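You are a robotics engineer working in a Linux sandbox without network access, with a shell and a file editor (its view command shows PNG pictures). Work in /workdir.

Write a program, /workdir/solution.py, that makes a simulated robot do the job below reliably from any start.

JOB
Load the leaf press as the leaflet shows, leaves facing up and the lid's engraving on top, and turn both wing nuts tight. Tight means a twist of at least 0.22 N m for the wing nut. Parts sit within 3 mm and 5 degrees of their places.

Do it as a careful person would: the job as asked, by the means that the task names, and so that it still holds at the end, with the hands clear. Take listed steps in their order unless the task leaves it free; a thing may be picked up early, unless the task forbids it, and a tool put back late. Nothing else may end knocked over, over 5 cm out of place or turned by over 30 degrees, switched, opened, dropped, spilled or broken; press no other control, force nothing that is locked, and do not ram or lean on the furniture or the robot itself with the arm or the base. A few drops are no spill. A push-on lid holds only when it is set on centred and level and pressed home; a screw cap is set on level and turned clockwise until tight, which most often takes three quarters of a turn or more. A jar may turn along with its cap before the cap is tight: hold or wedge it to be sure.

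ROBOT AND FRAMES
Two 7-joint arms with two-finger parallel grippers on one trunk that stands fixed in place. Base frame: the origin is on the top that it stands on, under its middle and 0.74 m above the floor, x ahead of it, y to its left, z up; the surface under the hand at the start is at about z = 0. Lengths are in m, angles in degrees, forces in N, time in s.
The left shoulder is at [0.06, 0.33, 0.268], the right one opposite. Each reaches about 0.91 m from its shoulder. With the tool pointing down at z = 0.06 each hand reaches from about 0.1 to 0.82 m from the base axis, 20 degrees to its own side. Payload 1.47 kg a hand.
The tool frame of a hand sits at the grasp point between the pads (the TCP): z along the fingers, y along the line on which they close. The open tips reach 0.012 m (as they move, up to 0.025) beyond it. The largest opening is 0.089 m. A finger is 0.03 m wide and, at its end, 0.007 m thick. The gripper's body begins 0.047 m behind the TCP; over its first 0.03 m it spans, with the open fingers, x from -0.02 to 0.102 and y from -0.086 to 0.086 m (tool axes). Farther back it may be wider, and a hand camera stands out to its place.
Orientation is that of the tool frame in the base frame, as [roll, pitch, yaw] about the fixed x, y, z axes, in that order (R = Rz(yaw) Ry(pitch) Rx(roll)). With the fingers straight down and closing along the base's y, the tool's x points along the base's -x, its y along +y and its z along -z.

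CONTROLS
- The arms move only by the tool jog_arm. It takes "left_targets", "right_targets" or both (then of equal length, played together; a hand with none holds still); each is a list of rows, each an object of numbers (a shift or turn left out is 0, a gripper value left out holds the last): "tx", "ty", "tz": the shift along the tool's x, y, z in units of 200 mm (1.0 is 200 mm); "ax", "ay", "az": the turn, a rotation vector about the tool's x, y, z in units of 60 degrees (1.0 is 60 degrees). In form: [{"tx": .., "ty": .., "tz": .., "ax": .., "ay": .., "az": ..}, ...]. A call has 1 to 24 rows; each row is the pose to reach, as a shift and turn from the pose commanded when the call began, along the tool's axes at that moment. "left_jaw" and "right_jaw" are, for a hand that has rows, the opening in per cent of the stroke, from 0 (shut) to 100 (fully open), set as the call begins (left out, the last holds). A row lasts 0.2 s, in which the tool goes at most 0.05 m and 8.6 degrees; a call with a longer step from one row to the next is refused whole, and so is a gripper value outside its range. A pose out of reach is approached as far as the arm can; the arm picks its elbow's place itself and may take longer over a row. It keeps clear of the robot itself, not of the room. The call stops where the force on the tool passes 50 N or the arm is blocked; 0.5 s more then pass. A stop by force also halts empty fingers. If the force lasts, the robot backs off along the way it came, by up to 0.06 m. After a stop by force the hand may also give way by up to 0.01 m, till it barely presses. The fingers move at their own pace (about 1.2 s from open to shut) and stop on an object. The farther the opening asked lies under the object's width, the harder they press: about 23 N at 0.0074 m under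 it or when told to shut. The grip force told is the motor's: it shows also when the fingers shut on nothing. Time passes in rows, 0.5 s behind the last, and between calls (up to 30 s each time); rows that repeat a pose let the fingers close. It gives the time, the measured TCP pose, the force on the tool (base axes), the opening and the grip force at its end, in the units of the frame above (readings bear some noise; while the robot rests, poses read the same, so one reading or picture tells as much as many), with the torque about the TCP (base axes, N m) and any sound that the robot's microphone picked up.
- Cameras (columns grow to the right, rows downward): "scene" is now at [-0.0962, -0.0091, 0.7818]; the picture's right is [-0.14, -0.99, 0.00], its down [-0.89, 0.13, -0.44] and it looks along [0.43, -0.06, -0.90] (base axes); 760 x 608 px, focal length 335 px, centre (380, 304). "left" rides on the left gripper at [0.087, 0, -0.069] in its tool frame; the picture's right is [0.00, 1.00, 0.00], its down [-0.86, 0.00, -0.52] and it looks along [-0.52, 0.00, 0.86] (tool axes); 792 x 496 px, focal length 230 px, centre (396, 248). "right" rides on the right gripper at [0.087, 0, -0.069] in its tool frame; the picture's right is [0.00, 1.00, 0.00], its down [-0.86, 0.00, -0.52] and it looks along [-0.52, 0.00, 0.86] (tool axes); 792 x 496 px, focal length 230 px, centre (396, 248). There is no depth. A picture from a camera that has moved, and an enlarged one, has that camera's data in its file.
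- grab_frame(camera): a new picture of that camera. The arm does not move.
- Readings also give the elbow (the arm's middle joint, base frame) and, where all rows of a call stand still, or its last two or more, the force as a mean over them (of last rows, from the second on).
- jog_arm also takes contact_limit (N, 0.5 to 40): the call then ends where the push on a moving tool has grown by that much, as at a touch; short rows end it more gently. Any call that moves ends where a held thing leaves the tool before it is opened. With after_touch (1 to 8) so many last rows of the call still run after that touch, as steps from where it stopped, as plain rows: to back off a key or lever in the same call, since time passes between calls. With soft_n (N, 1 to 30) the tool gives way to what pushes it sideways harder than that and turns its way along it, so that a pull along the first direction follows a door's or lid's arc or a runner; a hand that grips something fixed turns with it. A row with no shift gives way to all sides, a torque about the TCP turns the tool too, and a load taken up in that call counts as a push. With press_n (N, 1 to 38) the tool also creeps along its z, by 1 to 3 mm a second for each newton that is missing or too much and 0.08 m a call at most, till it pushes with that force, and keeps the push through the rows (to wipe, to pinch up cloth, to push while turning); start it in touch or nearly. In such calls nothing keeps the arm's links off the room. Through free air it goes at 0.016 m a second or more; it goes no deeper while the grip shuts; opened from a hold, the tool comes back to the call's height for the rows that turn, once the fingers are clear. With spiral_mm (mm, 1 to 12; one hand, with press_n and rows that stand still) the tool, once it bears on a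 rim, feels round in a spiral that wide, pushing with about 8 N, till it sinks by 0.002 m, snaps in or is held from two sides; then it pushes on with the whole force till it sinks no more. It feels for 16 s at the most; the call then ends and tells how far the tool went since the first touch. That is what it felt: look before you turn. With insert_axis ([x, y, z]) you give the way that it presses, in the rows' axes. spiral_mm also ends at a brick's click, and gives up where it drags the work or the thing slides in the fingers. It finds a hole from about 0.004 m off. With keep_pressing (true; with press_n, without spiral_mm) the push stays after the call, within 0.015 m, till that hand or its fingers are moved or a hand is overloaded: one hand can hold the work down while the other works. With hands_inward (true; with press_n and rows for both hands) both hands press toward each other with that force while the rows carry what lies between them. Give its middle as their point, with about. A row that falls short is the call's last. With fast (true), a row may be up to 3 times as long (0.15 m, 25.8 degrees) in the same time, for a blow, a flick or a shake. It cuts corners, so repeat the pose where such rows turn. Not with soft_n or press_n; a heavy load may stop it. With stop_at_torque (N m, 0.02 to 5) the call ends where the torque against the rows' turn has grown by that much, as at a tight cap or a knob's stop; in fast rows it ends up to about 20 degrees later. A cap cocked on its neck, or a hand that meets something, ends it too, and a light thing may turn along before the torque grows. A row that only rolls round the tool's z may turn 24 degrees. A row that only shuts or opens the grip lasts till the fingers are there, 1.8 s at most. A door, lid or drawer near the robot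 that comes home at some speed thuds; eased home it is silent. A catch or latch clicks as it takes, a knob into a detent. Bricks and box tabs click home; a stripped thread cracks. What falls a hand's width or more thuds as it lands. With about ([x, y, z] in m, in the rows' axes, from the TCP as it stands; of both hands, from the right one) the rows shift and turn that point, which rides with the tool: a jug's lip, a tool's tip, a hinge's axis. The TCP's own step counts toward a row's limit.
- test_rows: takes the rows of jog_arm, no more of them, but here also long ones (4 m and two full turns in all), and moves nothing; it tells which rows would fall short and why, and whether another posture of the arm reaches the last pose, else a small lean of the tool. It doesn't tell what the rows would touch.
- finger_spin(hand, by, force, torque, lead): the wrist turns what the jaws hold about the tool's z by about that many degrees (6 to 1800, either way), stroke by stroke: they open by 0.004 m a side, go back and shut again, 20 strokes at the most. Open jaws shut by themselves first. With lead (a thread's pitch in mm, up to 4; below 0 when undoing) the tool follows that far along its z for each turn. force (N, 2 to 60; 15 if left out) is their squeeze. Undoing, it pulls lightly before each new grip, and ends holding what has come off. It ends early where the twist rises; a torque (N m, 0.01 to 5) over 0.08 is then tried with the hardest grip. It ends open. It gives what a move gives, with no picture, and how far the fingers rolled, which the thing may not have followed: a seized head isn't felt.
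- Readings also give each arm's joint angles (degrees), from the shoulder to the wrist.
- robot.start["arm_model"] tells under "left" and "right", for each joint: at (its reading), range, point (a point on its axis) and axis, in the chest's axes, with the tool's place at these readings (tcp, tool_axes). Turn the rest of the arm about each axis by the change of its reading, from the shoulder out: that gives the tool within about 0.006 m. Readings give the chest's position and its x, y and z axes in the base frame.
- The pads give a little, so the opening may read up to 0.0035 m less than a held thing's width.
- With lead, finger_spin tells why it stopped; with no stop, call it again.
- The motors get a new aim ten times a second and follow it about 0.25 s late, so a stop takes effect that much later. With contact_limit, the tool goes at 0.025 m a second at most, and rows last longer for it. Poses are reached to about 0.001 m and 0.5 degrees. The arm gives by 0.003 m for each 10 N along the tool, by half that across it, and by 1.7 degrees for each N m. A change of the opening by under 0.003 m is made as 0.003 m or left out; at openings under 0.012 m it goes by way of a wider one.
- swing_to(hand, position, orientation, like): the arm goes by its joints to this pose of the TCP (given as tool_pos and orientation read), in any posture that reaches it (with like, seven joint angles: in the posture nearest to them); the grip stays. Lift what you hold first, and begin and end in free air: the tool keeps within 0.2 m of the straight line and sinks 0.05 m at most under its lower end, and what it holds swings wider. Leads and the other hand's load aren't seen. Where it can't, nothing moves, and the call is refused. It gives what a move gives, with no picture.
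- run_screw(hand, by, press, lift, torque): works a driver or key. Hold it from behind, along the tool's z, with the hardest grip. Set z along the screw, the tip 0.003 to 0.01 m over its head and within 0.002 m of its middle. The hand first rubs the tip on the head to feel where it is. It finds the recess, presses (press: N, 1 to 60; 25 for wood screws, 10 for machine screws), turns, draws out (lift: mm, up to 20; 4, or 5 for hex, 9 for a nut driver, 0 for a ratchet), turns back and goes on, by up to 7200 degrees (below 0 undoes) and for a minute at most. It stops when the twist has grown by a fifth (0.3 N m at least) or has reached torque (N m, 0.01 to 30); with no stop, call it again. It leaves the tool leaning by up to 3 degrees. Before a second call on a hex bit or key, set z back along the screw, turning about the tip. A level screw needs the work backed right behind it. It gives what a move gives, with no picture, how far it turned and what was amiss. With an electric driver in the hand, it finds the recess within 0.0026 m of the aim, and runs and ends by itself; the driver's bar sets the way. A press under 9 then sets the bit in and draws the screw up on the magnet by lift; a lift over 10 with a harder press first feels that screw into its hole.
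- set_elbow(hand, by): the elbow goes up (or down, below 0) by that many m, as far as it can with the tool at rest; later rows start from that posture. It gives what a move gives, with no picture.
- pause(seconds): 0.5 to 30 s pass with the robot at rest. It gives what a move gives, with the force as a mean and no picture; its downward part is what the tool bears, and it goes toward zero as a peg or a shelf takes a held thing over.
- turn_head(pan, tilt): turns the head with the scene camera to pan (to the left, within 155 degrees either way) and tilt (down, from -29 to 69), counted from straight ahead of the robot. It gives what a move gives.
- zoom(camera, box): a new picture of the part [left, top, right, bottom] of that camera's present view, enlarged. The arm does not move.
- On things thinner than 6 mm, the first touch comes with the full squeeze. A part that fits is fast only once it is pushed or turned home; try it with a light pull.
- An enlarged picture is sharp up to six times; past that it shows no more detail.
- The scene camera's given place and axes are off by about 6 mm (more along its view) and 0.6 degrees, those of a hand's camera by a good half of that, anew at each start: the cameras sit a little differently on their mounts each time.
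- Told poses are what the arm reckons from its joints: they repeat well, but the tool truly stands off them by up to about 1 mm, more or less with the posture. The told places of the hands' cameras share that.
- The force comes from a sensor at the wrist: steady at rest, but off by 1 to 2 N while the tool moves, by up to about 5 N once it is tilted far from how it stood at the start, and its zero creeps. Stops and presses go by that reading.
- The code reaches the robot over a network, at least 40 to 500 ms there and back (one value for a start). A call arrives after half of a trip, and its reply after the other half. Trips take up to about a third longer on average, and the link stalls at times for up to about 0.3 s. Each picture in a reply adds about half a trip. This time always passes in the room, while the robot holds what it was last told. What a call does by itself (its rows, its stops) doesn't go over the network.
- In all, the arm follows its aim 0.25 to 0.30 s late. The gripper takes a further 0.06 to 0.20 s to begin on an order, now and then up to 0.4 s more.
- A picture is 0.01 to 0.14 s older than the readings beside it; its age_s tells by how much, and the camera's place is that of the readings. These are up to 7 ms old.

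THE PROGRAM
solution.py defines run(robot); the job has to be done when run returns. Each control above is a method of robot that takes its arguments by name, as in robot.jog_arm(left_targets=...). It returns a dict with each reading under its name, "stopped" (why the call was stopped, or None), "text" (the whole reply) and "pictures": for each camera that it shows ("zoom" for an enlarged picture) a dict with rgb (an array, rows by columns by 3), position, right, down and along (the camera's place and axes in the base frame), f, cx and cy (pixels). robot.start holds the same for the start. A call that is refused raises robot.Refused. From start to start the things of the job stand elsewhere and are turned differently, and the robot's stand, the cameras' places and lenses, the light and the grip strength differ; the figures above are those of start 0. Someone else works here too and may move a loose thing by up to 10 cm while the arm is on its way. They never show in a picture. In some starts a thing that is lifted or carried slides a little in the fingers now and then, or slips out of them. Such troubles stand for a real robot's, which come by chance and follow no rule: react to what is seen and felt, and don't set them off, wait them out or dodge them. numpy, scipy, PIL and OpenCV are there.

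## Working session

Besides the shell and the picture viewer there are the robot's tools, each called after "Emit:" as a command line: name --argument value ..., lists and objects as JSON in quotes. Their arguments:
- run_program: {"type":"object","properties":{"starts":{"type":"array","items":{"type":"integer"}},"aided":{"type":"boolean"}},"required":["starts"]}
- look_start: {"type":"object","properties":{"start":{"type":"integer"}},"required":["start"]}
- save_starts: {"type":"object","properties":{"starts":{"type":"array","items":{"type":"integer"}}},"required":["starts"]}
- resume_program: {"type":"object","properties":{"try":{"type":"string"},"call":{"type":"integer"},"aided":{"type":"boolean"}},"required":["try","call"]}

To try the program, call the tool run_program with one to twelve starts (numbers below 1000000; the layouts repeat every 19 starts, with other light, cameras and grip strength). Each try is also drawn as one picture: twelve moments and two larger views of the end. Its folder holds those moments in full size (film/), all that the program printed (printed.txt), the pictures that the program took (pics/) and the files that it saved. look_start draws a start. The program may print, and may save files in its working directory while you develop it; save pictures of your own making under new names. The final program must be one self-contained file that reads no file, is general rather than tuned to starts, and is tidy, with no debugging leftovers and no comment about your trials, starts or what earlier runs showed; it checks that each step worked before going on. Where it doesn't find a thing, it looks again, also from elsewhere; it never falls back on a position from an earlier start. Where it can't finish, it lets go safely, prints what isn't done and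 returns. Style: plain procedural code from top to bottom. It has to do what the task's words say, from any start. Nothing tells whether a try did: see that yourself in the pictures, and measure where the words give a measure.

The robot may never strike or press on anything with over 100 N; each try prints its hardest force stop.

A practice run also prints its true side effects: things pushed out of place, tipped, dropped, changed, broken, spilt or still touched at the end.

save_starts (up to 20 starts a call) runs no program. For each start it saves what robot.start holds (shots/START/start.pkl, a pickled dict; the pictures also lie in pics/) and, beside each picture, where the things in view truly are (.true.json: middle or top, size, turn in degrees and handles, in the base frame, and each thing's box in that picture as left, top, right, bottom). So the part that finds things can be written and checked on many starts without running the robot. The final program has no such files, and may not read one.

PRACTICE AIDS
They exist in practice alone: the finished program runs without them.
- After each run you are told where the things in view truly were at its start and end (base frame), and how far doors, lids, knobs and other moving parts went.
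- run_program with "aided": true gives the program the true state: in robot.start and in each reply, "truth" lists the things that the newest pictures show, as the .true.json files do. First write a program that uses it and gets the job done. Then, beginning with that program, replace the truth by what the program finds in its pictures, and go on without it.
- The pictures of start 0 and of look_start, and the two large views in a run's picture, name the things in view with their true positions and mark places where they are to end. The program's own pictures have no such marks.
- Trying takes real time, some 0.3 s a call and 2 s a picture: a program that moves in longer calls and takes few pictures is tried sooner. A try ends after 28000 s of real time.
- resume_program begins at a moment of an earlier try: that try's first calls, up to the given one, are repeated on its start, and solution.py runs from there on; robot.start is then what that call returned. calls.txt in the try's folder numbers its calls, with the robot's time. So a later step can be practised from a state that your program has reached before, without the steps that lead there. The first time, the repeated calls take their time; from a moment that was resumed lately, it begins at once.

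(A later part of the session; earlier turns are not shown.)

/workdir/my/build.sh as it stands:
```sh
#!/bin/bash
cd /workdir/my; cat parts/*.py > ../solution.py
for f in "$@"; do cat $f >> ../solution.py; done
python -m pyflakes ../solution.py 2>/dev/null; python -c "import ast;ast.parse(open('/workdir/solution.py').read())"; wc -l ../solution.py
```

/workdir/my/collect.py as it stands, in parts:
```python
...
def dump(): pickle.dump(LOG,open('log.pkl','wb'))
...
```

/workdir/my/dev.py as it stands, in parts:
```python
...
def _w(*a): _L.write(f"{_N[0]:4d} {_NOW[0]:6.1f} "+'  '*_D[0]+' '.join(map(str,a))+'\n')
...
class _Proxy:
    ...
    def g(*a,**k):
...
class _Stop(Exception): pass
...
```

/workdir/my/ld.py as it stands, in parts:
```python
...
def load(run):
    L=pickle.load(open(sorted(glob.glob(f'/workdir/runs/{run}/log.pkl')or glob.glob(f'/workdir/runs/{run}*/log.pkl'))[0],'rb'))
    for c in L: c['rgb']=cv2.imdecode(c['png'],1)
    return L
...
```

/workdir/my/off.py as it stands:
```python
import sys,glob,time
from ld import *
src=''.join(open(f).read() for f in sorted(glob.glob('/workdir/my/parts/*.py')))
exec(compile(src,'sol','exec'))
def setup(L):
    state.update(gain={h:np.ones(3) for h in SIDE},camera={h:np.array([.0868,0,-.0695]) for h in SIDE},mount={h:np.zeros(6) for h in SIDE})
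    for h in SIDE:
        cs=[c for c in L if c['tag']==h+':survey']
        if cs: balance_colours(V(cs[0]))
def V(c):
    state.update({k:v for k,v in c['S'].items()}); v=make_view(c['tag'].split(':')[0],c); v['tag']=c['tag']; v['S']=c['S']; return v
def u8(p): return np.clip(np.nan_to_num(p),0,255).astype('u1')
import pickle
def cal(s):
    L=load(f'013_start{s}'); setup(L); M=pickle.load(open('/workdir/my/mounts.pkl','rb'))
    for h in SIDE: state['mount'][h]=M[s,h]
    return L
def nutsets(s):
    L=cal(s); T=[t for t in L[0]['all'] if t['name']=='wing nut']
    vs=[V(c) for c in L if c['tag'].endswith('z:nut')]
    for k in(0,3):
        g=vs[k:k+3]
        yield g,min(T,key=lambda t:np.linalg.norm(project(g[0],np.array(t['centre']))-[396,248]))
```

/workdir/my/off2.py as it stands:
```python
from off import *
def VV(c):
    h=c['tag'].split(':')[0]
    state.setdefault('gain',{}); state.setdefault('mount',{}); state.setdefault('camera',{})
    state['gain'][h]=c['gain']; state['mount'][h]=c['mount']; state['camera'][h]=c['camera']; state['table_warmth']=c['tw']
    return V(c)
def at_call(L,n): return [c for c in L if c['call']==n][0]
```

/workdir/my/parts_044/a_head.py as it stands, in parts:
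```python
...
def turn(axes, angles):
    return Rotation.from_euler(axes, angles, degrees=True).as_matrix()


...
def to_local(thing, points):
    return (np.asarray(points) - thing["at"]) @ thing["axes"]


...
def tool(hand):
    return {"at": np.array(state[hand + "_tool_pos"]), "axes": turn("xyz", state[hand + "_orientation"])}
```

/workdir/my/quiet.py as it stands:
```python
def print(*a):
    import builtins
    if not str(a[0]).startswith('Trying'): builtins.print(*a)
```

```bash
cd /workdir/runs/045_start122 && sed -n '585,633p' calls.txt | tr '\n' ';'; cat /workdir/my/mkres.py; cat /workdir/my/res.py; ls ../046_start122/*.pkl
```

```text
585 1028.3 s pause;586 1028.5 s zoom;587 1029.0 s test_rows;588 1031.5 s jog_arm;589 1033.1 s pause;590 1033.4 s zoom;591 1036.8 s test_rows;592 1042.0 s jog_arm;593 1047.0 s jog_arm;594 1048.0 s jog_arm;595 1050.0 s jog_arm;596 1051.4 s jog_arm;597 1056.8 s jog_arm;598 1058.2 s swing_to;599 1058.4 s test_rows;600 1062.6 s jog_arm;601 1064.2 s pause;602 1064.4 s zoom;603 1065.2 s zoom;604 1065.7 s test_rows;605 1068.3 s jog_arm;606 1069.9 s pause;607 1070.1 s zoom;608 1070.6 s test_rows;609 1072.6 s jog_arm;610 1074.1 s pause;611 1074.4 s zoom;612 1074.8 s test_rows;613 1077.2 s jog_arm;614 1078.8 s pause;615 1079.0 s zoom;616 1082.2 s test_rows;617 1087.6 s jog_arm;618 1092.3 s jog_arm;619 1093.7 s jog_arm;620 1094.7 s jog_arm;621 1096.4 s jog_arm;622 1097.9 s jog_arm;623 1103.3 s jog_arm;624 1104.7 s swing_to;625 1104.9 s test_rows;626 1109.2 s jog_arm;627 1110.8 s pause;628 1111.0 s zoom;629 1111.8 s zoom;630 1112.3 s test_rows;631 1114.9 s jog_arm;632 1116.5 s pause;633 1116.8 s zoom;import sys,base64,zlib
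run,call,steps=sys.argv[1],int(sys.argv[2]),sys.argv[3]
b=base64.b64encode(zlib.compress(open(f'/workdir/runs/{run}/state_{call}.pkl','rb').read())).decode()
open('res.py','w').write(f'''
def _main(robot):
    import base64,zlib
    state.update(_pk.loads(zlib.decompress(base64.b64decode("{b}"))))
    state.update(robot.start,robot=robot); _N[0]={call}; state['nuts_on']=dict(state['nuts_on'] or {{}})
    try:
        for step,arg in [{steps}]: persist(step,arg)
        print("DONE")
    except Trouble as t: print("Stopped",t)
    recover(); park("left"); park("right")
''')

def _main(robot):
    import base64,zlib
    state.update(_pk.loads(zlib.decompress(base64.b64decode("eJzNWQl0FFUWbbInAoaQUQwoJQokZKG7swdDtRNjYaJBdoZlmkqnkuqkU91WV5sEmBhWCVOMOBSCUSEgDCKoLMJBI1QjgyKyE0SMMBFQlqiAqLji/LWzkcDMHM+ZOjmpX/Xf/+++9999//3qqoDFgYwBXX/RotVgt+J0uYQCLU8NUIRyRRt/2s9gUOylQgZjTDCGOYRCxao4nQ6ry+nOYCYaExLTUtPjmHjQmWxOiwNCiSZz2mQs6JTtgqTwit0pAdl4UxqQgiLgX7wpNT0hncjBP6dsE9CEVAL8I91lst0NtcpPeDoScboEyS4VIZBpaan4ZZFsB7bIdG4f/mKnXVIYXipyCNCGpKQEcxyTlADMSE5IjmPSUxNMyCLQTk3DYBONCWaiSnDkO8sQDJPJDDGYU7HhycnJQEa2F4ltXJSUiOdLSk0yIQ+ZjalUsBMXoTaV69hFuL9zHxFdbZyE37bzkol0tHFTfKoZ+cVsTkgB7jIjiKZU+GBKhh7E0E1Jyc0am31lTElPQ04wJ6WYsLcSJ4fZRMGtMMBPduoAHBwEuTklzUSF+HKEYqKJGGU0JmHj4vAo9Ew74csWjgQvJoeJAl/AuHgpjlHsDgU5OwUucYoRxKEGwh0EucYZyKV2axXq2mQtmmM/sn782rrlYzn9vW0jmubcs41jvaeOzDvgGiKo4W0DHo2wFE7fB679nP7B8/Cq4bzmzYnwEogCuq5YwQUiRVFw7Fv4jaD2aEcFNKRZcgfBRN8IateW1NA4dk1NyeMbvpmuRrRnRwvDe7TjCDbl4UexKZYHaMO8jzTGx+GGtz8BY3nUQhrDBhTCS1BbkAfb+t6eN9PHh+dz7B6EeyTHNt65c/vqHi8JavfWJMLyB395676VL5Zz+vlvL3/80KFIjj1qemZ3wAwn8E07LhHvV2B36sSLnGVsBXFn99a0QvL6UbQ0iZx+hcizV6j7I9rTDMPaCcGP+JLT19Ixq6Z+xr0eOQ2scCvawQX4Prb43LEitecNmNdiBSLa8w/b8+BdJIhSaTSNuYoRW/5UhR3uTaWLMop0eflJ6I2g3taClNjg8kHPG3d0+4rTPw2tX9xr0PMc+9ngqOU7nvwAOKg1N5F8FQ02X4M9HK2e839jG1jfZppCWeSby1QqI+V0U5+s+ObYRNrpW59cq25fZDeHOJETALrWbEbovEbiA0uem3AsUJE9igh74eYWIPGA4mqYSxbcbiafd4OHIBsIGZms5bFN8d3HBtzF6XUFE/qsDzGBtfz16tbsFR8KaoDbPpVIvR+W6Xr5eBjHrlt9ZtS1Ayc4dkP+Y0eurP1FUP0r+DKN847FQGBOAdhyDWpYodMJw8ZlnYrnmCktWTD8X0M4dtMG5p8vrD4jeABAMV4NKRQcwOl8gSYORoINJCTZun6HPp/yYDXHLl2kvFNc+ZMgmjpAU04FEn1IxKRcg5iM5BfPCLr/5ODeHPsClqeaw2WhgHEIfCGT73AqiiBTBMfugYmlL6fXF1f+2NDv8C0gUAgDboKgBkQaSAIUQc8KweFwlt0QxH7grIIJd3Ps23jM7wYiokgWBOmGGBpIUOj16D7wd8PQLgj207isx/P9bkEQiqnhsPtU13/1rChvuBc4HmoG6n1DOlQ979ZU18JwTn2Uqu7qVgTBwZTxbrHFskP27d3J6W9iHnKsRj2KtT/3dKxf10febtFwES7eWPvfKe+I/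K1p3zngQnn9r9/+btpDysD+wEgehWo++e4zk6K/28Xp/6R2L6QTY80r6UwqiMQBFyo4Fjn9xwao2TLMp3kC0ezLN+hWMKFDzbvRIt4J9kK8UBxb9R9o9o6wUM3zsWZdxNHQ7DtKNEQxEm+g6RB8GM6QSNI30+S3E0KJqqUYPqGxiEuIPI499B302Pc39nvzBkLFKAZF4B0Ag7NYsClMvpOXfXF/DBCu1yJPi61gLlkzguEMQvA6qEIoSBLZN8NAxQiG7sBwkGQYCaYbWwnVf4JWE4dp7Pmmx/rJQvqSR/PSQv1jDG1jzxcBtWQ92+ivaK2/npQRHer3hfx/rV9QQ3m51FrqLBAcGtqfYYmIWn68QopOsvlYehJ3W/7gKzqHwcWM4fRTqCcSVDy0BpqSjZdZDZRB+STQesQrNJICgTRQneGdTFbGMrmqxdsby4ZQ2cLam8qO81JZS2eyAKULVnq+qul1erigOy+NHeFWujcD5tzxdCxYQRpwR0iJgbrfWfalvnHiOLCuMpeddikZdBfiCh2H/eZD02dvOQl2rojAd7q8LIHu9SfOD/3jxFvq/vijFfzZa4Wcvm7wl2OPHVwHCHopCbz7HBgZwJfbfZWhjw2+hn65pRFfjPrb1ceK7wANhJZtUzi+MR3tSsAX61Km3r5wCadf+mxDde3AkXj0eUF7Y3i32Rx7dstttw+sM3J61Ycxf17WOxSPPpvSIyngYi7Hnjt7Tfh1fgPH7t1cVPtjqIOMpoF69tWCd39I3cLpg3Cdiruz1g4yjjHznG7BcdyyKg1yg50T17/V+AIloWJz4Zrv43qYzFcC79BSbg3eOwER0FGnZe1M/cHpObRKJpqxETlta2eW4MHdFCV92+xfwQNYAc8BkGjiDBSTIwMRXzhvyjJCt+wgFBSAEzZywEgYh8ByltGUAvkMCkRBnPX/zS9RbcssvXNmddBd4+fp/3DYPzh93+wtn77HggPoYVyV4u6NJJr0g7Om5dyXvhNwA1QP3lkRuPv4opNLvo8t4fQGFNr3gI0jYdj5NXefu6XuhoXP1S19/wxIdn/KAcffbI794OsPf/7DFlC1iIs7JBXbilRfu2ccb/h2HpiZ5NLWpNoB1X3xAoDi+GsWSPYc+9X8UL9ThiN4dCPN9xfvfW7k9gdSOB2mAuAH3H3h4Kv7l806y+mnSTbW3xuyP/mV8RW4+/REbxSIWDA6mYXk5dioFqTSo2g000ZzuIrLWrBJrMXeID7ST41bM/fdATNA8RmCVkcQV7blj+/s2Uoj2+7secuAPB41SBFB2eT2nStL7FKBpgbgEyXcu9Q7JE+pqyLBanPKQkKpx6HYeVnmKzS1q1UWbE7JDQ6mNkVbpKmBSFJTg6UCLLIIHBjnaFld8rWntZFadG6XXP85mnhYDSxQKlwCHOJXmKZVz8O9/mqXB7S8vLyc38CF/uUaFC2/OqtXbMxT9d/lfMROWlHx6eL8On3povF1yqKlrAa6YTYGuUY8JB6FysRjPlW5/nM18WR11rDgJ68XzpBn6dLdJ+QVv13SRwSf2LO7KDSTPLMhpJ9dXWIoPlSWydz70z2vHCzbvnbK+ojNcb0zsbsuY3WBbugITTwAUqSNd/AyMEM8mQXZztzZ+yKrzQX61dBC3iZYC5xlklatBrvBOcyaDzyDywJUrnyo+qNadf8NkM9BuHtdiZ1dlPvDbnbk5xvlh9SjesahA9l9/1KJcIinO7P4EceY9Y15H+mv5WSGZ1ZeYLtmp/adUvMvfVp99isPXP+KPT79ylP53xxhe6b3Lc5c8L5u2LvxxemRGfpP2dsGnfm0UVdnNzzLmZt0pOmC2AQNTI6Z5rYVD7cgA0HFEyAKDvhx3V9xujTVHx60gHMUHhReHPsy2rrjQCh4FLfVKYEMDconNM+c22dFdGFX4Hncaohb4GWbKBRoz2hqUCHvcAgSaEargej4qi1UuyoeGX51sjrsEnA8miTsh03bVgUfJ94OkgShAMwAgljcJ14FuxcolgqcpZoaiYMXPyZYXXZbiQMEdrjVWiRIgswrTtlqA//AIhb36mIwqJFWa75dad+r9mwzk60oJQkY/HgWB+6LtDkAByRQt1ajfQLIM4oARYr7Az3zeywcVn026JlttzVOGFr3VMTInw2qv12yafPD17rLH3onccb4mVHXMho+WfCgRw0TebfVA+qqRDP8AhMCm0IRONzlGjxqVCtcbbT3tlpdFeVWj4QNt44CfholPOERJBukX/EgaHLXNm9z+q286J+Hg8oAVq1dnAWAh09UP09SM3XFUzcibnhwk+V6SkbK8JcMm/LWTK3ZA+MpNyAG/J+r5UOXqQFFvF1C+/eVjokAuFUVO+1rFt7THr8E71Mi4ighcQnQ6WjDUisaXXvXa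/h+/7VLaDSoIEqdHknpCEEQnsN4MSdxcPqVx/Xnzvcp65c6id3x6KakActn6s+HrJn70h+d+q6yb6QSo4eNztyT89kUGyJOMQe82/GU3l8c+m9rRusZP68fr68KY7f92u3LSWNi9FmHarodcE3QJ9StPtelj419kl/21+SrY3QMN8jGl4LVvZnHVv7SL/Z7/63sa6rftWHTRrOjRw6srd6wsTNcdGhj/MLaH0xb2aHZfZpOpwxiX0nePyTv8EaiH2Qwyd2hdl8CmnJg8J2VXe/T/9b/SPnbJU36pDSvUFvVqA+P2TW6C0il1Xfs2h2badGzuvVapSdnsCZ924Kgyw/rr84c8chLQO7+6Er1rZImtEacxbEVlXDtFfphzOEoQXvLcfFkcFrgsKe1jgz1oTw6GptYeXda0UP2Jt38xev9z85q1GnCNw2H/VFsDrpnsElDxhgHrU30yZFx/xtKjxpcaneLvMsNyT0YRTODPpi7GR59ReQZmAEZPt/pURhFFBhYYg90M1MZZyE+Wyq4xOS8eWRrV29Hv1GUCrzEtPhR5hz9wrWLnvRPwufMJwQ1HH9RbzNCP4w+Twzj9KuTouEhFVQZ+8g3+ASo4j9F6rQQpHwVQQp2R0VxgOwtXkES2VWk6vX9AmOmjclTyOBwenLOoT/ghJJfN+aCukTh80GuKwMnckWE+wXIVYU3yVVZAa5Lq4bi3SQQfz2BMd7J5lx5fFzlqZBjbF8+/qeFa+t044u95i+RZt7C5ly++foHp0HZsW7TfdfFZR795IuRkfteqNlOnlnaP1TYuyTmseXbn7J+e+367prMrVmRve6KWd66HAl2e1wup6yQfVFq2FrasLUJ74sgsujnqJsY813Jguv1SxvZ7lFz9o59o06n5fTNjaFgDJ1eN+/HpRwslLR5HjUds0AEmxoDQ8lZyMgCbxPjGN7lkp08rBcY3s0U8jK8wUgDq83YeAksnwwC0aR5Ev4NpmRlyA=="))))
    state.update(robot.start,robot=robot); _N[0]=774; state['nuts_on']=dict(state['nuts_on'] or {})
    try:
        for step,arg in [(load_nut,1)]: persist(step,arg)
        print("DONE")
    except Trouble as t: print("Stopped",t)
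    recover(); park("left"); park("right")
../046_start122/log.pkl
../046_start122/state_0.pkl
../046_start122/state_26.pkl
../046_start122/state_91.pkl
```

```bash
cd /workdir/my && sed -n '568,580p' ../runs/045_start122/calls.txt | tr '\n' ';'; python - <<'E'
from off2 import *
S=pickle.load(open('/workdir/runs/046_start122/state_91.pkl','rb'))
T=pickle.load(open('/tmp/s122.pkl','rb'))
print(S['board'],T['board'],S['mount'],T['mount'])
for k in ('board','mount','gain','leaflet','table_warmth'): S[k]=T[k]
base=[t for t in S['things'] if t['kind']=='base'][0]
base.update(at=np.array([.375,-.127,.024]),axes=turn('z',72))
nut=min([t for t in S['things'] if t['kind']=='nut'],key=lambda t:t['at'][0])
S.update(things=[base,nut],stack=0.039,top='lid',nuts_on={0:2200.},needed=['base','nut'])
S={k:v for k,v in S.items() if not k.startswith(('left_','right_'))}
pickle.dump(S,open('/workdir/runs/046_start122/state_573.pkl','wb'))
E
python mkres.py 046_start122 573 "(load_nut,1)"; cat >> res.py <<'E'
_pk0=pick
def pick(h,t,g):
    p=g['poses'][0]
    _w('grip',h,np.round(p['at']*1e3,1),np.round(Rotation.from_matrix(p['axes']).as_euler('xyz',degrees=True),1),'o',round(g['opening']*1e3,1),'cost',g.get('cost'),'sure',g.get('sure'))
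    return _pk0(h,t,g)
_CAP[0]=4
def start_nut(h,e): raise _Stop()
def stand_up(n): raise _Stop()
E
./build.sh dev.py res.py
```

```text
568 1004.8 s jog_arm;569 1006.2 s jog_arm;570 1006.5 s test_rows;571 1008.9 s jog_arm;572 1010.5 s pause;573 1010.8 s zoom;574 1011.6 s test_rows;575 1015.8 s jog_arm;576 1017.4 s pause;577 1017.7 s zoom;578 1018.6 s zoom;579 1019.1 s test_rows;580 1022.5 s jog_arm;{'at': array([ 0.323 , -0.1296,  0.009 ]), 'axes': array([[ 0.9977, -0.0682, -0.    ],
       [ 0.0682,  0.9977, -0.    ],
       [ 0.    ,  0.    ,  1.    ]]), 'support': np.float64(0.5625)} {'at': array([ 0.3227, -0.1301,  0.009 ]), 'axes': array([[ 0.9977, -0.0673, -0.    ],
       [ 0.0673,  0.9977, -0.    ],
       [ 0.    ,  0.    ,  1.    ]]), 'support': np.float64(0.5714285714285714)} {'left': array([ 0.0026,  0.0006, -0.0002,  0.0045,  0.0039,  0.0017]), 'right': array([ 0.0024, -0.0004, -0.0002,  0.0079, -0.0066, -0.0044])} {'left': array([0.0016, 0.0012, 0.0004, 0.0054, 0.0043, 0.0019]), 'right': array([ 0.0022, -0.0008, -0.0002,  0.0068, -0.0076, -0.0036])}
2203 ../solution.py
```

Emit:
resume_program --try "045_start122" --call 569 --aided true

```text
start 122: the program ran to its end; ended at 1119 s after 67 calls; force stops 0; side effects: none; picture: runs/047_start122/film.png
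truly, at the start (base frame, m): press base middle [0.363, -0.124, 0.041], turned -98.0 degrees; felt pad middle [0.405, 0.087, 0.024], turned -86.0 degrees; red leaf blotter middle [0.336, -0.343, 0.024], turned -86.0 degrees; yellow leaf blotter middle [0.21, 0.074, 0.024], turned -86.0 degrees; green leaf blotter middle [0.434, -0.336, 0.024], turned -86.0 degrees; felt pad middle [0.238, -0.349, 0.024], turned -86.0 degrees; press lid middle [0.308, 0.08, 0.027], turned -86.0 degrees; steel washer middle [0.225, -0.112, 0.02], turned -86.0 degrees; steel washer middle [0.229, -0.164, 0.02], turned -86.0 degrees; wing nut middle [0.168, -0.214, 0.01], turned -30.0 degrees; wing nut middle [0.467, -0.165, 0.015], turned -115.0 degrees; leaf press leaflet middle [0.61, -0.067, 0.133], turned -91.0 degrees; teal project board middle [0.322, -0.131, 0.011], turned -86.0 degrees; letter n block middle [0.4, 0.268, 0.021], turned -84.0 degrees; letter y block middle [0.325, 0.268, 0.021], turned -84.0 degrees; letter o block middle [0.4, 0.33, 0.021], turned -95.0 degrees
truly, at the end (base frame, m): press base middle [0.375, -0.127, 0.041], turned -108.0 degrees; felt pad middle [0.375, -0.127, 0.048], turned -108.0 degrees; red leaf blotter middle [0.375, -0.126, 0.032], turned 72.0 degrees; green leaf blotter middle [0.376, -0.126, 0.042], turned 72.0 degrees; felt pad middle [0.375, -0.126, 0.027], turned 72.0 degrees; press lid middle [0.375, -0.127, 0.057], turned -108.0 degrees; steel washer middle [0.396, -0.061, 0.065], turned -101.0 degrees; wing nut middle [0.297, -0.098, 0.015], turned 89.0 degrees; wing nut middle [0.353, -0.194, 0.076], turned -18.0 degrees; teal project board middle [0.322, -0.131, 0.011], turned -86.0 degrees; leaf press leaflet middle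 [0.61, -0.067, 0.133], turned -91.0 degrees; laundry tub middle [0.282, -0.87, 0.043], turned -90.0 degrees; letter y block middle [0.325, 0.268, 0.021], turned -84.0 degrees; letter n block middle [0.4, 0.268, 0.021], turned -84.0 degrees; letter h block middle [0.25, 0.268, 0.021], turned -95.0 degrees; green leaf block middle [0.325, 0.33, 0.021], turned -84.0 degrees
DEV CAP
```

```bash
cd /workdir/runs/047_start122 && cut -c1-200 trace.txt; awk '$1>=590' calls2.txt | grep -v pause | cut -c1-260 | head -24
```

```text
 573    0.0 > load_nut 1
 578 1010.6   = find_bolt [-0.36  0.24]
 578 1010.6   = examine l base [ 374.7 -125.8   24. ] yaw 71.8 lean 0.0 | err [-0.3  1.2] yaw -0.2 tilt 0 z [0.009, 0.073]
 578 1010.6   > fetch_nut left
 590 1026.3     = fit_nut score 156 nut [ 167.4 -212.5    7.4] yaw 152.8 lean 95.1 | err [1.4 0.5] yaw -0.2 tilt 99 z [-0.005, 0.02]
 590 1026.3     = examine l nut [ 167.4 -212.5    7.4] yaw 152.8 lean 95.1 | err [1.4 0.5] yaw -0.2 tilt 99 z [-0.005, 0.02]
 590 1026.3     > tip_over left nut
 590 1026.3     = tip_over False
 590 1026.3     > move_nut nut
 590 1026.3       = first_in_reach left none of 5
 590 1026.3       = first_in_reach right none of 5
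 591 1026.3       = first_in_reach left cost 1.5 crowd 2.0 of 109
 591 1026.3       grip left [ 158.5 -215.    25.6] [180.    0.    2.8] o 37.5 cost 1.4744493561966983 sure False
 597 1047.0       = pick l nut [11.2 -0.  18.8] yaw -177 lean 0 o 0.0141 g 28.2
 598 1047.0       = first_in_reach left cost 0.3 crowd 0.0 of 180
 598 1047.0       = low_carry 0.063
 619 1081.2     = fit_nut score 162 nut [ 294.2 -100.1   15.8] yaw -93.0 lean 86.5 | err [-0.8 -0.1] yaw -2.0 tilt 90 z [0.004, 0.027]
 619 1081.2     = examine l nut [ 294.2 -100.1   15.8] yaw -93.0 lean 86.5 | err [-0.8 -0.1] yaw -2.0 tilt 90 z [0.004, 0.027]
 619 1081.2     > tip_over left nut
 628 1104.9     = tip_over True
 640 1118.5     = fit_nut score 100 nut [296.5 -96.5  14.3] yaw 85.4 lean 117.0 | err [-0.5  1.5] yaw -3.6 tilt 117 z [0.004, 0.025]
 640 1118.5     = examine l nut [296.5 -96.5  14.3] yaw 85.4 lean 117.0 | err [-0.5  1.5] yaw -3.6 tilt 117 z [0.004, 0.025]
 640 1118.5 DEV CAP
 640 1118.5 END real 109 cpu 6
591 test left every row is in reach
592 1034.8 jog_arm left n24 {'left_jaw': 42.16631307371663} [158.5, -214.7, 129.9] [-179.6, 0.3, 2.8] F[0.5, -0.3, -0.2] T-0.02 o0.038 g0.0 J[58, 24, 24, 104, -11, 54, 90]  
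593 1039.5 jog_arm left n3 {'contact_limit': 6} [158.2, -215.7, 31.2] [179.8, 0.0, 2.8] F[0.9, -0.4, 0.1] T-0.01 o0.038 g0.1 J[61, 33, 20, 108, -17, 41, 94]  
594 1042.3 jog_arm left n9 {'contact_limit': 3} [158.9, -215.7, 24.4] [179.8, 0.0, 2.8] F[0.8, -0.3, 0.6] T-0.02 o0.038 g0.0 J[61, 34, 20, 108, -17, 40, 94] stopped in row 9 (left hand): the force on the tool changed by as much as was asked; the commanded pose
595 1044.0 jog_arm left n4 {} [158.8, -215.5, 26.4] [179.8, 0.0, 2.8] F[0.6, -0.6, 0.2] T-0.02 o0.038 g0.1 J[61, 34, 20, 108, -17, 41, 94]  
596 1045.7 jog_arm left n1 {'left_jaw': 0.0} [156.7, -214.7, 26.2] [180.0, 0.1, 2.8] F[-2.8, 3.0, 1.7] T0.06 o0.0145 g27.1 J[61, 34, 20, 108, -17, 41, 94]  
598 test left every row is in reach
599 1048.9 jog_arm left n3 {} [158.5, -215.6, 62.4] [179.8, 0.0, 2.8] F[0.4, -0.6, 0.0] T-0.02 o0.0141 g27.9 J[60, 30, 22, 108, -15, 45, 93]  
600 1054.6 jog_arm left n24 {} [274.6, -117.2, 63.4] [-179.7, 0.0, -152.7] F[0.6, -0.3, -0.3] T-0.02 o0.0141 g28.2 J[20, 27, 46, 121, -29, 43, -68]  
601 1058.4 jog_arm left n15 {} [295.7, -111.5, 62.8] [179.7, -0.2, 118.5] F[0.9, -0.5, 0.3] T-0.02 o0.0141 g28.0 J[6, 37, 60, 118, -44, 51, -150]  
602 1060.0 jog_arm left n1 {'contact_limit': 6} [295.8, -111.8, 41.9] [179.8, 0.5, 118.1] F[0.6, -0.1, 0.0] T-0.01 o0.0141 g27.9 J[8, 39, 58, 119, -47, 48, -148]  
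603 1062.9 jog_arm left n15 {'contact_limit': 3} [295.9, -111.6, 34.8] [179.8, 0.5, 118.1] F[0.5, -0.4, 0.5] T-0.01 o0.0141 g27.5 J[8, 40, 57, 119, -48, 47, -148] stopped in row 11 (left hand): the force on the tool changed by as much as was asked; the command
604 1064.1 jog_arm left n2 {} [295.9, -111.6, 34.8] [179.8, 0.5, 118.1] F[0.8, -0.5, 0.2] T-0.01 o0.0141 g27.4 J[8, 40, 57, 119, -48, 47, -148]  
605 1065.5 jog_arm left n1 {'left_jaw': 42.16631307371663} [295.9, -111.6, 34.7] [179.8, 0.5, 118.1] F[0.6, -0.5, -0.2] T-0.01 o0.0376 g0.0 J[8, 40, 57, 119, -48, 47, -148]  
606 1066.9 jog_arm left n3 {} [295.9, -111.5, 65.2] [179.8, 0.5, 118.1] F[0.4, -0.3, 0.0] T-0.02 o0.0376 g0.2 J[5, 37, 61, 119, -44, 50, -150]  
607 test left every row is in reach
608 1068.9 jog_arm left n4 {} [296.0, -111.6, 129.7] [-180.0, 0.4, 118.1] F[0.7, -0.6, 0.0] T-0.02 o0.0376 g0.0 J[-1, 31, 70, 117, -35, 57, -155]  
609 1070.9 jog_arm left n6 {} [334.3, -175.5, 197.2] [-179.9, 0.2, 120.4] F[0.3, -0.3, -0.1] T-0.02 o0.0376 g0.0 J[13, 38, 64, 92, -35, 72, -156]  
612 test left every row is in reach
613 1075.2 jog_arm left n6 {} [241.1, -175.6, 197.0] [179.7, -0.2, 120.0] F[0.7, -0.6, -0.1] T-0.02 o0.0376 g0.1 J[14, 31, 69, 102, -32, 69, -148]  
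616 test left every row is in reach
617 1079.6 jog_arm left n7 {} [334.5, -82.5, 197.4] [-179.9, 0.1, 120.0] F[0.5, -0.4, 0.1] T-0.02 o0.0376 g0.0 J[-14, 25, 79, 113, -27, 64, -164]  
620 test left every row is in reach
621 1088.2 jog_arm left n24 {'left_jaw': 22.471910112359552} [316.2, -96.7, 146.4] [179.9, 0.4, -63.0] F[0.5, -0.5, -0.1] T-0.02 o0.0195 g0.2 J[18, 15, 44, 117, -13, 53, 5]  
```

```bash
cd /workdir/my && cp res.py res0.py && cat >> res.py <<'E'
_cr=crowding
def crowding(p):
    c=_cr(p); return c if c<1.9 else 3
def put_nut(h,k): raise _Stop()
E
./build.sh dev.py res.py
```

```text
2207 ../solution.py
```

Emit:
resume_program --try "045_start122" --call 569 --aided true

```text
start 122: the program ran to its end; ended at 1046 s after 24 calls; force stops 0; side effects: press nut0 is still touched; picture: runs/048_start122/film.png
truly, at the start (base frame, m): press base middle [0.363, -0.124, 0.041], turned -98.0 degrees; felt pad middle [0.405, 0.087, 0.024], turned -86.0 degrees; red leaf blotter middle [0.336, -0.343, 0.024], turned -86.0 degrees; yellow leaf blotter middle [0.21, 0.074, 0.024], turned -86.0 degrees; green leaf blotter middle [0.434, -0.336, 0.024], turned -86.0 degrees; felt pad middle [0.238, -0.349, 0.024], turned -86.0 degrees; press lid middle [0.308, 0.08, 0.027], turned -86.0 degrees; steel washer middle [0.225, -0.112, 0.02], turned -86.0 degrees; steel washer middle [0.229, -0.164, 0.02], turned -86.0 degrees; wing nut middle [0.168, -0.214, 0.01], turned -30.0 degrees; wing nut middle [0.467, -0.165, 0.015], turned -115.0 degrees; leaf press leaflet middle [0.61, -0.067, 0.133], turned -91.0 degrees; teal project board middle [0.322, -0.131, 0.011], turned -86.0 degrees; letter n block middle [0.4, 0.268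, 0.021], turned -84.0 degrees; letter y block middle [0.325, 0.268, 0.021], turned -84.0 degrees; letter o block middle [0.4, 0.33, 0.021], turned -95.0 degrees
truly, at the end (base frame, m): press base middle [0.375, -0.127, 0.041], turned -108.0 degrees; felt pad middle [0.375, -0.127, 0.048], turned -108.0 degrees; red leaf blotter middle [0.375, -0.126, 0.032], turned 72.0 degrees; yellow leaf blotter middle [0.376, -0.127, 0.037], turned -108.0 degrees; green leaf blotter middle [0.376, -0.126, 0.042], turned 72.0 degrees; felt pad middle [0.375, -0.126, 0.027], turned 72.0 degrees; press lid middle [0.375, -0.127, 0.057], turned -108.0 degrees; steel washer middle [0.354, -0.194, 0.064], turned -74.0 degrees; steel washer middle [0.396, -0.061, 0.065], turned -101.0 degrees; wing nut middle [0.166, -0.219, 0.007], turned -19.0 degrees; wing nut middle [0.353, -0.194, 0.076], turned -18.0 degrees; teal project board middle [0.322, -0.131, 0.011], turned -86.0 degrees; laundry tub middle [0.282, -0.87, 0.043], turned -90.0 degrees
DEV CAP
```

```bash
cd /workdir/runs/048_start122 && grep -v "examine\|find_bolt" trace.txt | cut -c1-200; for n in $(grep " grip " trace.txt | awk '{print $1}'); do awk -v n=$n '$1>n && $1<=n+6' calls2.txt | grep -v pause | cut -c1-210; echo; done
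```

```text
 573    0.0 > load_nut 1
 578 1010.6   > fetch_nut left
 590 1026.3     = fit_nut score 156 nut [ 167.5 -212.5    7.3] yaw -27.2 lean 95.2 | err [1.5 0.5] yaw -0.2 tilt 99 z [-0.005, 0.02]
 590 1026.3     > tip_over left nut
 590 1026.3     = tip_over False
 590 1026.3     > move_nut nut
 590 1026.3       = first_in_reach left none of 5
 590 1026.3       = first_in_reach right none of 5
 591 1026.3       = first_in_reach left cost 3.6 crowd 0.4 of 105
 591 1026.3       grip left [ 165.  -217.8   33.9] [-167.    24.   -12.2] o 32.2 cost 3.58865941905776 sure False
 597 1046.3       = pick l nut [11.9 -0.  25.6] yaw -198 lean 27 o 0.0092 g 27.8
 597 1046.3 DEV CAP
 597 1046.3 END real 44 cpu 4
592 1034.5 jog_arm left n21 {'left_jaw': 36.2040230667761} [174.9, -226.6, 130.1] [-166.6, 24.1, -11.8] F[0.4, -0.3, 0.0] T-0.02 o0.0319 g0.0 J[59, 48, 23, 66, -1, 91, 63]  
593 1039.0 jog_arm left n3 {'contact_limit': 6} [167.0, -220.1, 39.4] [-167.2, 24.1, -12.6] F[0.5, -0.2, -0.2] T-0.01 o0.0319 g0.1 J[59, 52, 22, 75, -2, 79, 62]  
594 1041.8 jog_arm left n9 {'contact_limit': 3} [164.7, -218.3, 33.0] [-167.1, 24.2, -12.6] F[0.1, -0.2, 0.4] T-0.02 o0.0319 g0.1 J[59, 52, 22, 76, -2, 78, 62] stopped in row 9 (left hand): the force on the too
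595 1043.4 jog_arm left n4 {} [165.9, -218.9, 34.4] [-167.2, 24.1, -12.6] F[0.2, -0.5, 0.0] T-0.03 o0.0319 g0.1 J[59, 52, 22, 76, -2, 78, 62]  
596 1045.0 jog_arm left n1 {'left_jaw': 0.0} [165.2, -218.8, 34.7] [-167.2, 24.2, -12.6] F[-0.1, -0.3, 0.4] T-0.03 o0.0092 g27.8 J[59, 52, 22, 76, -2, 78, 62]  
```

```bash
cd /workdir/my && cat > t63.py <<'E'
from off2 import *
for r in ('046_start122','047_start122'):
  L=load(r)
  for c in L[:6]+L[-3:]:
    v=VV(c); h=v['hand']
    print(r,c['call'],h,np.round((v['told_at']-c['position'])*1e3,2),np.round(to_local(tool(h),np.array(c['position']))*1e3,2),c['camera']*1e3,c['f'])
E
python t63.py; cat ../runs/045_start122/pics/000_left.json; echo; cat ../runs/046_start122/pics/000_left.json; echo; for n in 639 643 647; do cat ../runs/045_start122/pics/${n}_zoom.json; echo; done; ls ../runs/047_start122/pics | head -30
```

```text
046_start122 8 left [-1.78  2.03  0.05] [ 87.68   1.13 -68.96] [ 85.9  -0.9 -69. ] 229.7
046_start122 11 left [-1.48  1.73 -0.05] [ 87.38   0.83 -69.05] [ 85.9  -0.9 -69. ] 229.7
046_start122 14 left [ 0.06  1.74 -0.1 ] [ 87.64  -0.85 -69.09] [ 85.9  -0.9 -69. ] 229.7
046_start122 17 left [0.   0.4  0.05] [ 86.07  -1.26 -68.95] [ 85.9  -0.9 -69. ] 229.7
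046_start122 20 left [0.5  0.3  0.05] [ 86.48  -0.96 -68.95] [ 85.9  -0.9 -69. ] 229.7
046_start122 23 left [ 0.21  1.7  -0.2 ] [ 87.6  -0.7 -69.2] [ 85.9  -0.9 -69. ] 229.7
046_start122 120 left [ 0.14  1.74 -0.4 ] [ 87.64  -0.76 -69.4 ] [ 85.9  -0.9 -69. ] 1140.6
046_start122 124 left [-0.06  1.74 -0.2 ] [ 87.64  -0.96 -69.2 ] [ 85.9  -0.9 -69. ] 1377.8
046_start122 128 left [-0.5   1.78 -0.2 ] [ 87.69  -0.44 -69.21] [ 85.9  -0.9 -69. ] 902.1
047_start122 577 left [-0.88  1.98 -0.3 ] [ 87.92  -0.12 -69.29] [ 85.9  -0.9 -69. ] 238.9
047_start122 578 left [-0.88  2.08 -0.3 ] [ 87.99  -0.05 -69.29] [ 85.9  -0.9 -69. ] 1378.4
047_start122 582 left [-0.46  2.28 -0.3 ] [ 88.1   -0.15 -69.31] [ 85.9  -0.9 -69. ] 815.7
047_start122 586 left [-0.41  1.8  -0.2 ] [ 87.66  -0.36 -69.21] [ 85.9  -0.9 -69. ] 1015.9
047_start122 590 left [0.08 1.68 0.2 ] [ 87.58  -0.82 -68.79] [ 85.9  -0.9 -69. ] 1130.8
047_start122 611 left [-1.36 -0.5  -0.1 ] [ 85.64   0.53 -69.1 ] [ 85.9  -0.9 -69. ] 814.5
047_start122 632 left [-0.32  1.79  0.19] [ 87.61  -0.29 -68.8 ] [ 85.9  -0.9 -69. ] 820.0
047_start122 636 left [-0.69  2.26 -0.05] [ 88.2   -0.35 -69.05] [ 85.9  -0.9 -69. ] 1167.1
047_start122 640 left [-0.33  2.05 -0.1 ] [ 87.84  -0.17 -69.1 ] [ 85.9  -0.9 -69. ] 1019.2
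{"position": [0.3764, -0.0199, 0.3415], "right": [0.0006, 1.0, 0.0014], "down": [0.8556, -0.0013, 0.5176], "along": [0.5176, 0.0009, -0.8556], "f": 229.7, "cx": 396.0, "cy": 248.0, "age_s": 0.033}
{"position": [0.3764, -0.0199, 0.3415], "right": [0.0006, 1.0, 0.0014], "down": [0.8556, -0.0013, 0.5176], "along": [0.5176, 0.0009, -0.8556], "f": 229.7, "cx": 396.0, "cy": 248.0, "age_s": 0.033}
{"position": [0.1682, -0.215, 0.2601], "right": [-1.0, 0.0008, -0.002], "down": [-0.0003, 0.8559, 0.5172], "along": [0.0022, 0.5172, -0.8559], "f": 1130.1, "cx": 421.6, "cy": 948.5, "age_s": 0.045}
{"position": [0.2314, -0.2778, 0.2593], "right": [-1.0, 0.0001, 0.0006], "down": [0.0004, 0.8523, 0.5232], "along": [-0.0004, 0.5232, -0.8523], "f": 1377.8, "cx": 46.9, "cy": 695.7, "age_s": 0.018}
{"position": [0.0751, -0.215, 0.2599], "right": [-1.0, -0.0018, 0.0011], "down": [-0.001, 0.857, 0.5153], "along": [-0.0019, 0.5153, -0.857], "f": 1128.2, "cx": 936.2, "cy": 945.8, "age_s": 0.044}
630_zoom.json
630_zoom.png
631_zoom.json
631_zoom.png
636_zoom.json
636_zoom.png
640_zoom.json
640_zoom.png
644_zoom.json
644_zoom.png
666_zoom.json
666_zoom.png
670_zoom.json
670_zoom.png
674_zoom.json
674_zoom.png
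687_zoom.json
687_zoom.png
691_zoom.json
691_zoom.png
695_zoom.json
695_zoom.png
```

```bash
cd /workdir/my && python - <<'E'
from off2 import *
S=pickle.load(open('/workdir/runs/046_start122/state_91.pkl','rb'))
base=[t for t in S['things'] if t['kind']=='base'][0]
base.update(at=np.array([.375,-.127,.024]),axes=turn('z',72))
nut=min([t for t in S['things'] if t['kind']=='nut'],key=lambda t:t['at'][0])
S.update(things=[base,nut],stack=0.039,top='lid',nuts_on={0:2200.},needed=['base','nut'])
S={k:v for k,v in S.items() if not k.startswith(('left_','right_'))}
pickle.dump(S,open('/workdir/runs/046_start122/state_573.pkl','wb'))
E
python mkres.py 046_start122 573 "(load_nut,1)"; cat >> res.py <<'E'
_pk0=pick
def pick(h,t,g):
    p=g['poses'][0]
    _w('grip',h,np.round(p['at']*1e3,1),np.round(Rotation.from_matrix(p['axes']).as_euler('xyz',degrees=True),1),'o',round(g['opening']*1e3,1),'cost',g.get('cost'),'sure',g.get('sure'))
    return _pk0(h,t,g)
_CAP[0]=4
def put_nut(h,k): raise _Stop()
E
./build.sh dev.py res.py
```

```text
2202 ../solution.py
```

Emit:
resume_program --try "045_start122" --call 569 --aided true

```text
start 122: the program ran to its end; ended at 1233 s after 133 calls; force stops 0; side effects: press board is still touched; picture: runs/049_start122/film.png
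truly, at the start (base frame, m): press base middle [0.363, -0.124, 0.041], turned -98.0 degrees; felt pad middle [0.405, 0.087, 0.024], turned -86.0 degrees; red leaf blotter middle [0.336, -0.343, 0.024], turned -86.0 degrees; yellow leaf blotter middle [0.21, 0.074, 0.024], turned -86.0 degrees; green leaf blotter middle [0.434, -0.336, 0.024], turned -86.0 degrees; felt pad middle [0.238, -0.349, 0.024], turned -86.0 degrees; press lid middle [0.308, 0.08, 0.027], turned -86.0 degrees; steel washer middle [0.225, -0.112, 0.02], turned -86.0 degrees; steel washer middle [0.229, -0.164, 0.02], turned -86.0 degrees; wing nut middle [0.168, -0.214, 0.01], turned -30.0 degrees; wing nut middle [0.467, -0.165, 0.015], turned -115.0 degrees; leaf press leaflet middle [0.61, -0.067, 0.133], turned -91.0 degrees; teal project board middle [0.322, -0.131, 0.011], turned -86.0 degrees; letter n block middle [0.4, 0.268, 0.021], turned -84.0 degrees; letter y block middle [0.325, 0.268, 0.021], turned -84.0 degrees; letter o block middle [0.4, 0.33, 0.021], turned -95.0 degrees
truly, at the end (base frame, m): press base middle [0.375, -0.127, 0.041], turned -108.0 degrees; felt pad middle [0.375, -0.127, 0.048], turned -108.0 degrees; red leaf blotter middle [0.375, -0.127, 0.032], turned 72.0 degrees; yellow leaf blotter middle [0.376, -0.127, 0.037], turned -108.0 degrees; green leaf blotter middle [0.376, -0.127, 0.042], turned 72.0 degrees; felt pad middle [0.375, -0.126, 0.027], turned 72.0 degrees; press lid middle [0.375, -0.127, 0.057], turned -108.0 degrees; steel washer middle [0.354, -0.194, 0.064], turned -74.0 degrees; steel washer middle [0.396, -0.061, 0.065], turned -100.0 degrees; wing nut middle [0.166, -0.213, 0.007], turned -27.0 degrees; wing nut middle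 [0.353, -0.194, 0.076], turned -18.0 degrees; teal project board middle [0.322, -0.132, 0.011], turned -86.0 degrees; laundry tub middle [0.282, -0.87, 0.043], turned -90.0 degrees
Trying again: the fingers don't get down round the nut.
Trying again: the left hand met something on its way down.
Trying again: the fingers don't get down round the nut.
Trying again: the fingers don't get down round the nut.
Trying again: the fingers don't get down round the nut.
DEV CAP
```

```bash
cd /workdir/runs/049_start122 && grep -v "examine\|find_bolt" trace.txt | cut -c1-200; for n in $(grep " grip " trace.txt | awk '{print $1}'); do awk -v n=$n '$1>n && $1<=n+5' calls2.txt | grep -v pause | cut -c1-210; echo; done
```

```text
 573    0.0 > load_nut 1
 578 1010.6   > fetch_nut left
 590 1026.3     = fit_nut score 158 nut [ 166.8 -213.4    6.9] yaw 152.1 lean 95.4 | err [ 0.8 -0.4] yaw -0.9 tilt 99 z [-0.005, 0.02]
 590 1026.3     > tip_over left nut
 590 1026.3       = first_in_reach left none of 1
 590 1026.3     = tip_over False
 590 1026.3     > move_nut nut
 591 1026.3       grip left [ 167.6 -220.8   33.2] [-167.    12.     2.1] o 36.0 cost 3.5331277080380383 sure True
 594 1040.9       !! pick the fingers don't get down round the nut
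 594 1040.9 > recover
 599 1052.1 > load_nut 1
 604 1058.2   > fetch_nut left
 617 1073.5     = fit_nut score 146 nut [ 166.6 -213.3    7. ] yaw -26.6 lean 95.3 | err [ 0.6 -0.3] yaw 0.4 tilt 99 z [-0.005, 0.02]
 617 1073.5     > tip_over left nut
 617 1073.5       = first_in_reach left none of 1
 617 1073.5     = tip_over False
 617 1073.5     > move_nut nut
 618 1073.5       grip left [ 166.2 -215.5   28.3] [180.   12.    3.4] o 37.5 cost 3.5324766967591814 sure True
 620 1085.1       !! pick the left hand met something on its way down
 620 1085.1 > recover
 625 1096.2 > load_nut 1
 630 1102.2   > fetch_nut left
 643 1117.3     = fit_nut score 146 nut [ 166.6 -213.4    6.7] yaw -27.0 lean 94.6 | err [ 0.6 -0.4] yaw 0.0 tilt 99 z [-0.005, 0.02]
 643 1117.3     > tip_over left nut
 643 1117.3       = first_in_reach left none of 1
 643 1117.3     = tip_over False
 643 1117.3     > move_nut nut
 644 1117.3       grip left [ 166.1 -215.5   28.2] [180.  12.   3.] o 37.5 cost 3.4993981816741933 sure True
 652 1139.5       !! pick the fingers don't get down round the nut
 652 1139.5 > recover
 657 1150.5 > load_nut 1
 662 1156.7   > fetch_nut left
 675 1171.6     = fit_nut score 147 nut [ 166.7 -213.3    6.9] yaw 153.4 lean 95.3 | err [ 0.7 -0.3] yaw 0.4 tilt 99 z [-0.005, 0.02]
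 675 1171.6     > tip_over left nut
 675 1171.6       = first_in_reach left none of 1
 675 1171.6     = tip_over False
 675 1171.6     > move_nut nut
 676 1171.6       grip left [ 167.6 -220.6   33.1] [-167.    12.     3.4] o 35.9 cost 3.5402145832663425 sure True
 680 1186.6       !! pick the fingers don't get down round the nut
 680 1186.6 > recover
 685 1197.8 > load_nut 1
 690 1203.9   > fetch_nut left
 702 1218.5     = fit_nut score 159 nut [ 166.8 -213.3    7.4] yaw 152.4 lean 96.0 | err [ 0.8 -0.3] yaw -0.6 tilt 99 z [-0.005, 0.02]
 702 1218.5     > tip_over left nut
 702 1218.5       = first_in_reach left none of 1
 702 1218.5     = tip_over False
 702 1218.5     > move_nut nut
 703 1218.5       grip left [ 161.8 -215.6   25.6] [180.    0.    2.4] o 37.5 cost 3.016560880283751 sure True
 706 1232.7       !! pick the fingers don't get down round the nut
 706 1232.7 DEV CAP
 706 1232.7 END real 364 cpu 16
592 1034.9 jog_arm left n23 {'left_jaw': 40.41805335522324} [173.7, -226.7, 130.0] [-167.0, 12.1, 2.0] F[0.2, 0.0, -0.1] T-0.01 o0.0359 g0.0 J[58, 39, 23, 80, -5, 79, 81]  
593 1039.4 jog_arm left n3 {'contact_limit': 6} [169.6, -222.7, 40.4] [-167.2, 11.9, 2.0] F[1.7, -1.0, 2.5] T0.0 o0.0359 g0.0 J[59, 45, 22, 86, -7, 67, 81]  
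594 1040.9 jog_arm left n11 {'contact_limit': 3} [169.6, -222.9, 40.4] [-167.1, 12.0, 2.0] F[1.0, 0.0, 1.9] T-0.01 o0.0359 g0.1 J[59, 45, 22, 86, -7, 67, 81] stopped in row 3 (left hand): the force on the tool 
595 1041.9 jog_arm left n1 {'left_jaw': 40.337078651685395} [169.6, -223.0, 40.4] [-167.0, 12.0, 2.0] F[0.5, 0.7, 1.7] T-0.01 o0.0357 g0.1 J[59, 45, 22, 86, -7, 67, 81]  
596 1043.8 jog_arm left n5 {} [175.3, -228.7, 129.8] [-167.1, 12.1, 2.0] F[0.2, -0.4, 0.0] T-0.02 o0.0359 g0.0 J[59, 40, 23, 79, -5, 79, 81]  

619 1080.2 jog_arm left n15 {'left_jaw': 42.14458822475977} [173.1, -215.6, 129.8] [179.9, 12.2, 3.4] F[0.3, -0.6, -0.1] T-0.03 o0.0359 g0.2 J[52, 26, 26, 102, 1, 56, 78]  
620 1085.1 jog_arm left n3 {'contact_limit': 6} [167.7, -215.3, 36.1] [179.9, 11.7, 3.3] F[0.4, 0.0, 0.6] T-0.03 o0.0359 g0.2 J[54, 35, 23, 106, -2, 44, 79] stopped in row 3 (left hand): the force on the tool c
621 1086.1 jog_arm left n1 {'left_jaw': 40.337078651685395} [167.7, -215.3, 36.1] [179.8, 11.7, 3.3] F[0.2, -0.1, 0.2] T-0.02 o0.0359 g0.3 J[54, 35, 23, 106, -2, 44, 79]  
622 1087.9 jog_arm left n5 {} [173.6, -215.1, 130.2] [179.8, 11.7, 3.3] F[0.8, -0.5, -0.1] T-0.04 o0.0359 g0.2 J[52, 26, 25, 102, 1, 56, 78]  
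623 1089.3 jog_arm left n3 {} [173.7, -214.7, 150.0] [179.8, 11.7, 3.3] F[0.6, -0.3, 0.0] T-0.03 o0.0359 g0.0 J[52, 24, 26, 101, 2, 59, 78]  

645 1124.2 jog_arm left n15 {'left_jaw': 42.13450227160127} [171.9, -215.0, 129.5] [-179.9, 12.2, 3.4] F[0.4, -0.6, 0.1] T-0.04 o0.0359 g0.1 J[52, 26, 26, 102, 1, 57, 78]  
646 1128.8 jog_arm left n3 {'contact_limit': 6} [168.5, -215.2, 36.0] [-179.9, 11.6, 2.9] F[1.6, 1.7, 3.7] T-0.02 o0.0359 g0.5 J[55, 35, 23, 105, -3, 44, 79]  
647 1130.7 jog_arm left n5 {} [168.6, -215.6, 36.0] [180.0, 11.9, 2.9] F[2.4, 3.7, 8.5] T-0.04 o0.0367 g2.2 J[54, 35, 23, 105, -2, 44, 79]  
648 1132.5 jog_arm left n5 {} [168.6, -215.7, 35.9] [-180.0, 11.7, 3.0] F[3.1, 4.3, 10.1] T-0.04 o0.0367 g2.1 J[54, 35, 23, 105, -2, 44, 79]  
649 1134.3 jog_arm left n5 {} [168.7, -216.1, 35.9] [180.0, 12.2, 3.1] F[3.8, 5.3, 13.7] T-0.08 o0.0372 g3.5 J[54, 36, 23, 105, -2, 45, 78]  

677 1178.5 jog_arm left n16 {'left_jaw': 40.37655064499063} [173.8, -226.6, 130.1] [-166.9, 12.2, 3.6] F[0.1, 0.0, -0.3] T-0.01 o0.0359 g0.1 J[58, 39, 24, 80, -5, 78, 82]  
678 1183.0 jog_arm left n3 {'contact_limit': 6} [169.7, -222.9, 40.2] [-167.1, 12.1, 3.1] F[0.8, -0.2, 2.9] T-0.01 o0.0359 g0.0 J[59, 45, 22, 86, -6, 67, 82]  
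679 1184.8 jog_arm left n5 {} [169.3, -222.8, 40.2] [-167.1, 11.7, 3.6] F[1.1, -0.9, 5.0] T0.01 o0.0359 g0.0 J[59, 45, 22, 86, -6, 67, 83]  
680 1186.6 jog_arm left n11 {'contact_limit': 3} [168.7, -222.7, 40.3] [-167.4, 11.6, 3.6] F[0.2, 0.4, 1.3] T-0.02 o0.0357 g0.1 J[59, 44, 22, 87, -6, 66, 83] stopped in row 5 (left hand): the force on the tool 
681 1187.6 jog_arm left n1 {'left_jaw': 40.112359550561806} [169.2, -222.2, 40.6] [-166.8, 11.9, 3.7] F[0.3, -1.1, 1.2] T-0.03 o0.0359 g0.0 J[59, 45, 22, 86, -6, 67, 82]  

704 1226.9 jog_arm left n24 {'left_jaw': 42.120368870404} [161.1, -215.9, 129.3] [-179.7, -0.1, 2.3] F[0.7, -0.4, 0.0] T-0.02 o0.0359 g0.0 J[58, 24, 25, 104, -12, 54, 90]  
705 1231.6 jog_arm left n3 {'contact_limit': 6} [161.7, -215.7, 33.4] [180.0, 0.0, 2.3] F[1.1, -0.9, 2.0] T-0.03 o0.0359 g0.6 J[60, 34, 21, 108, -17, 42, 93]  
706 1232.7 jog_arm left n11 {'contact_limit': 3} [161.7, -215.7, 33.4] [-179.9, 0.0, 2.3] F[0.8, -0.6, 1.0] T-0.02 o0.0359 g0.6 J[60, 34, 21, 107, -17, 42, 93] stopped in row 2 (left hand): the force on the too
```

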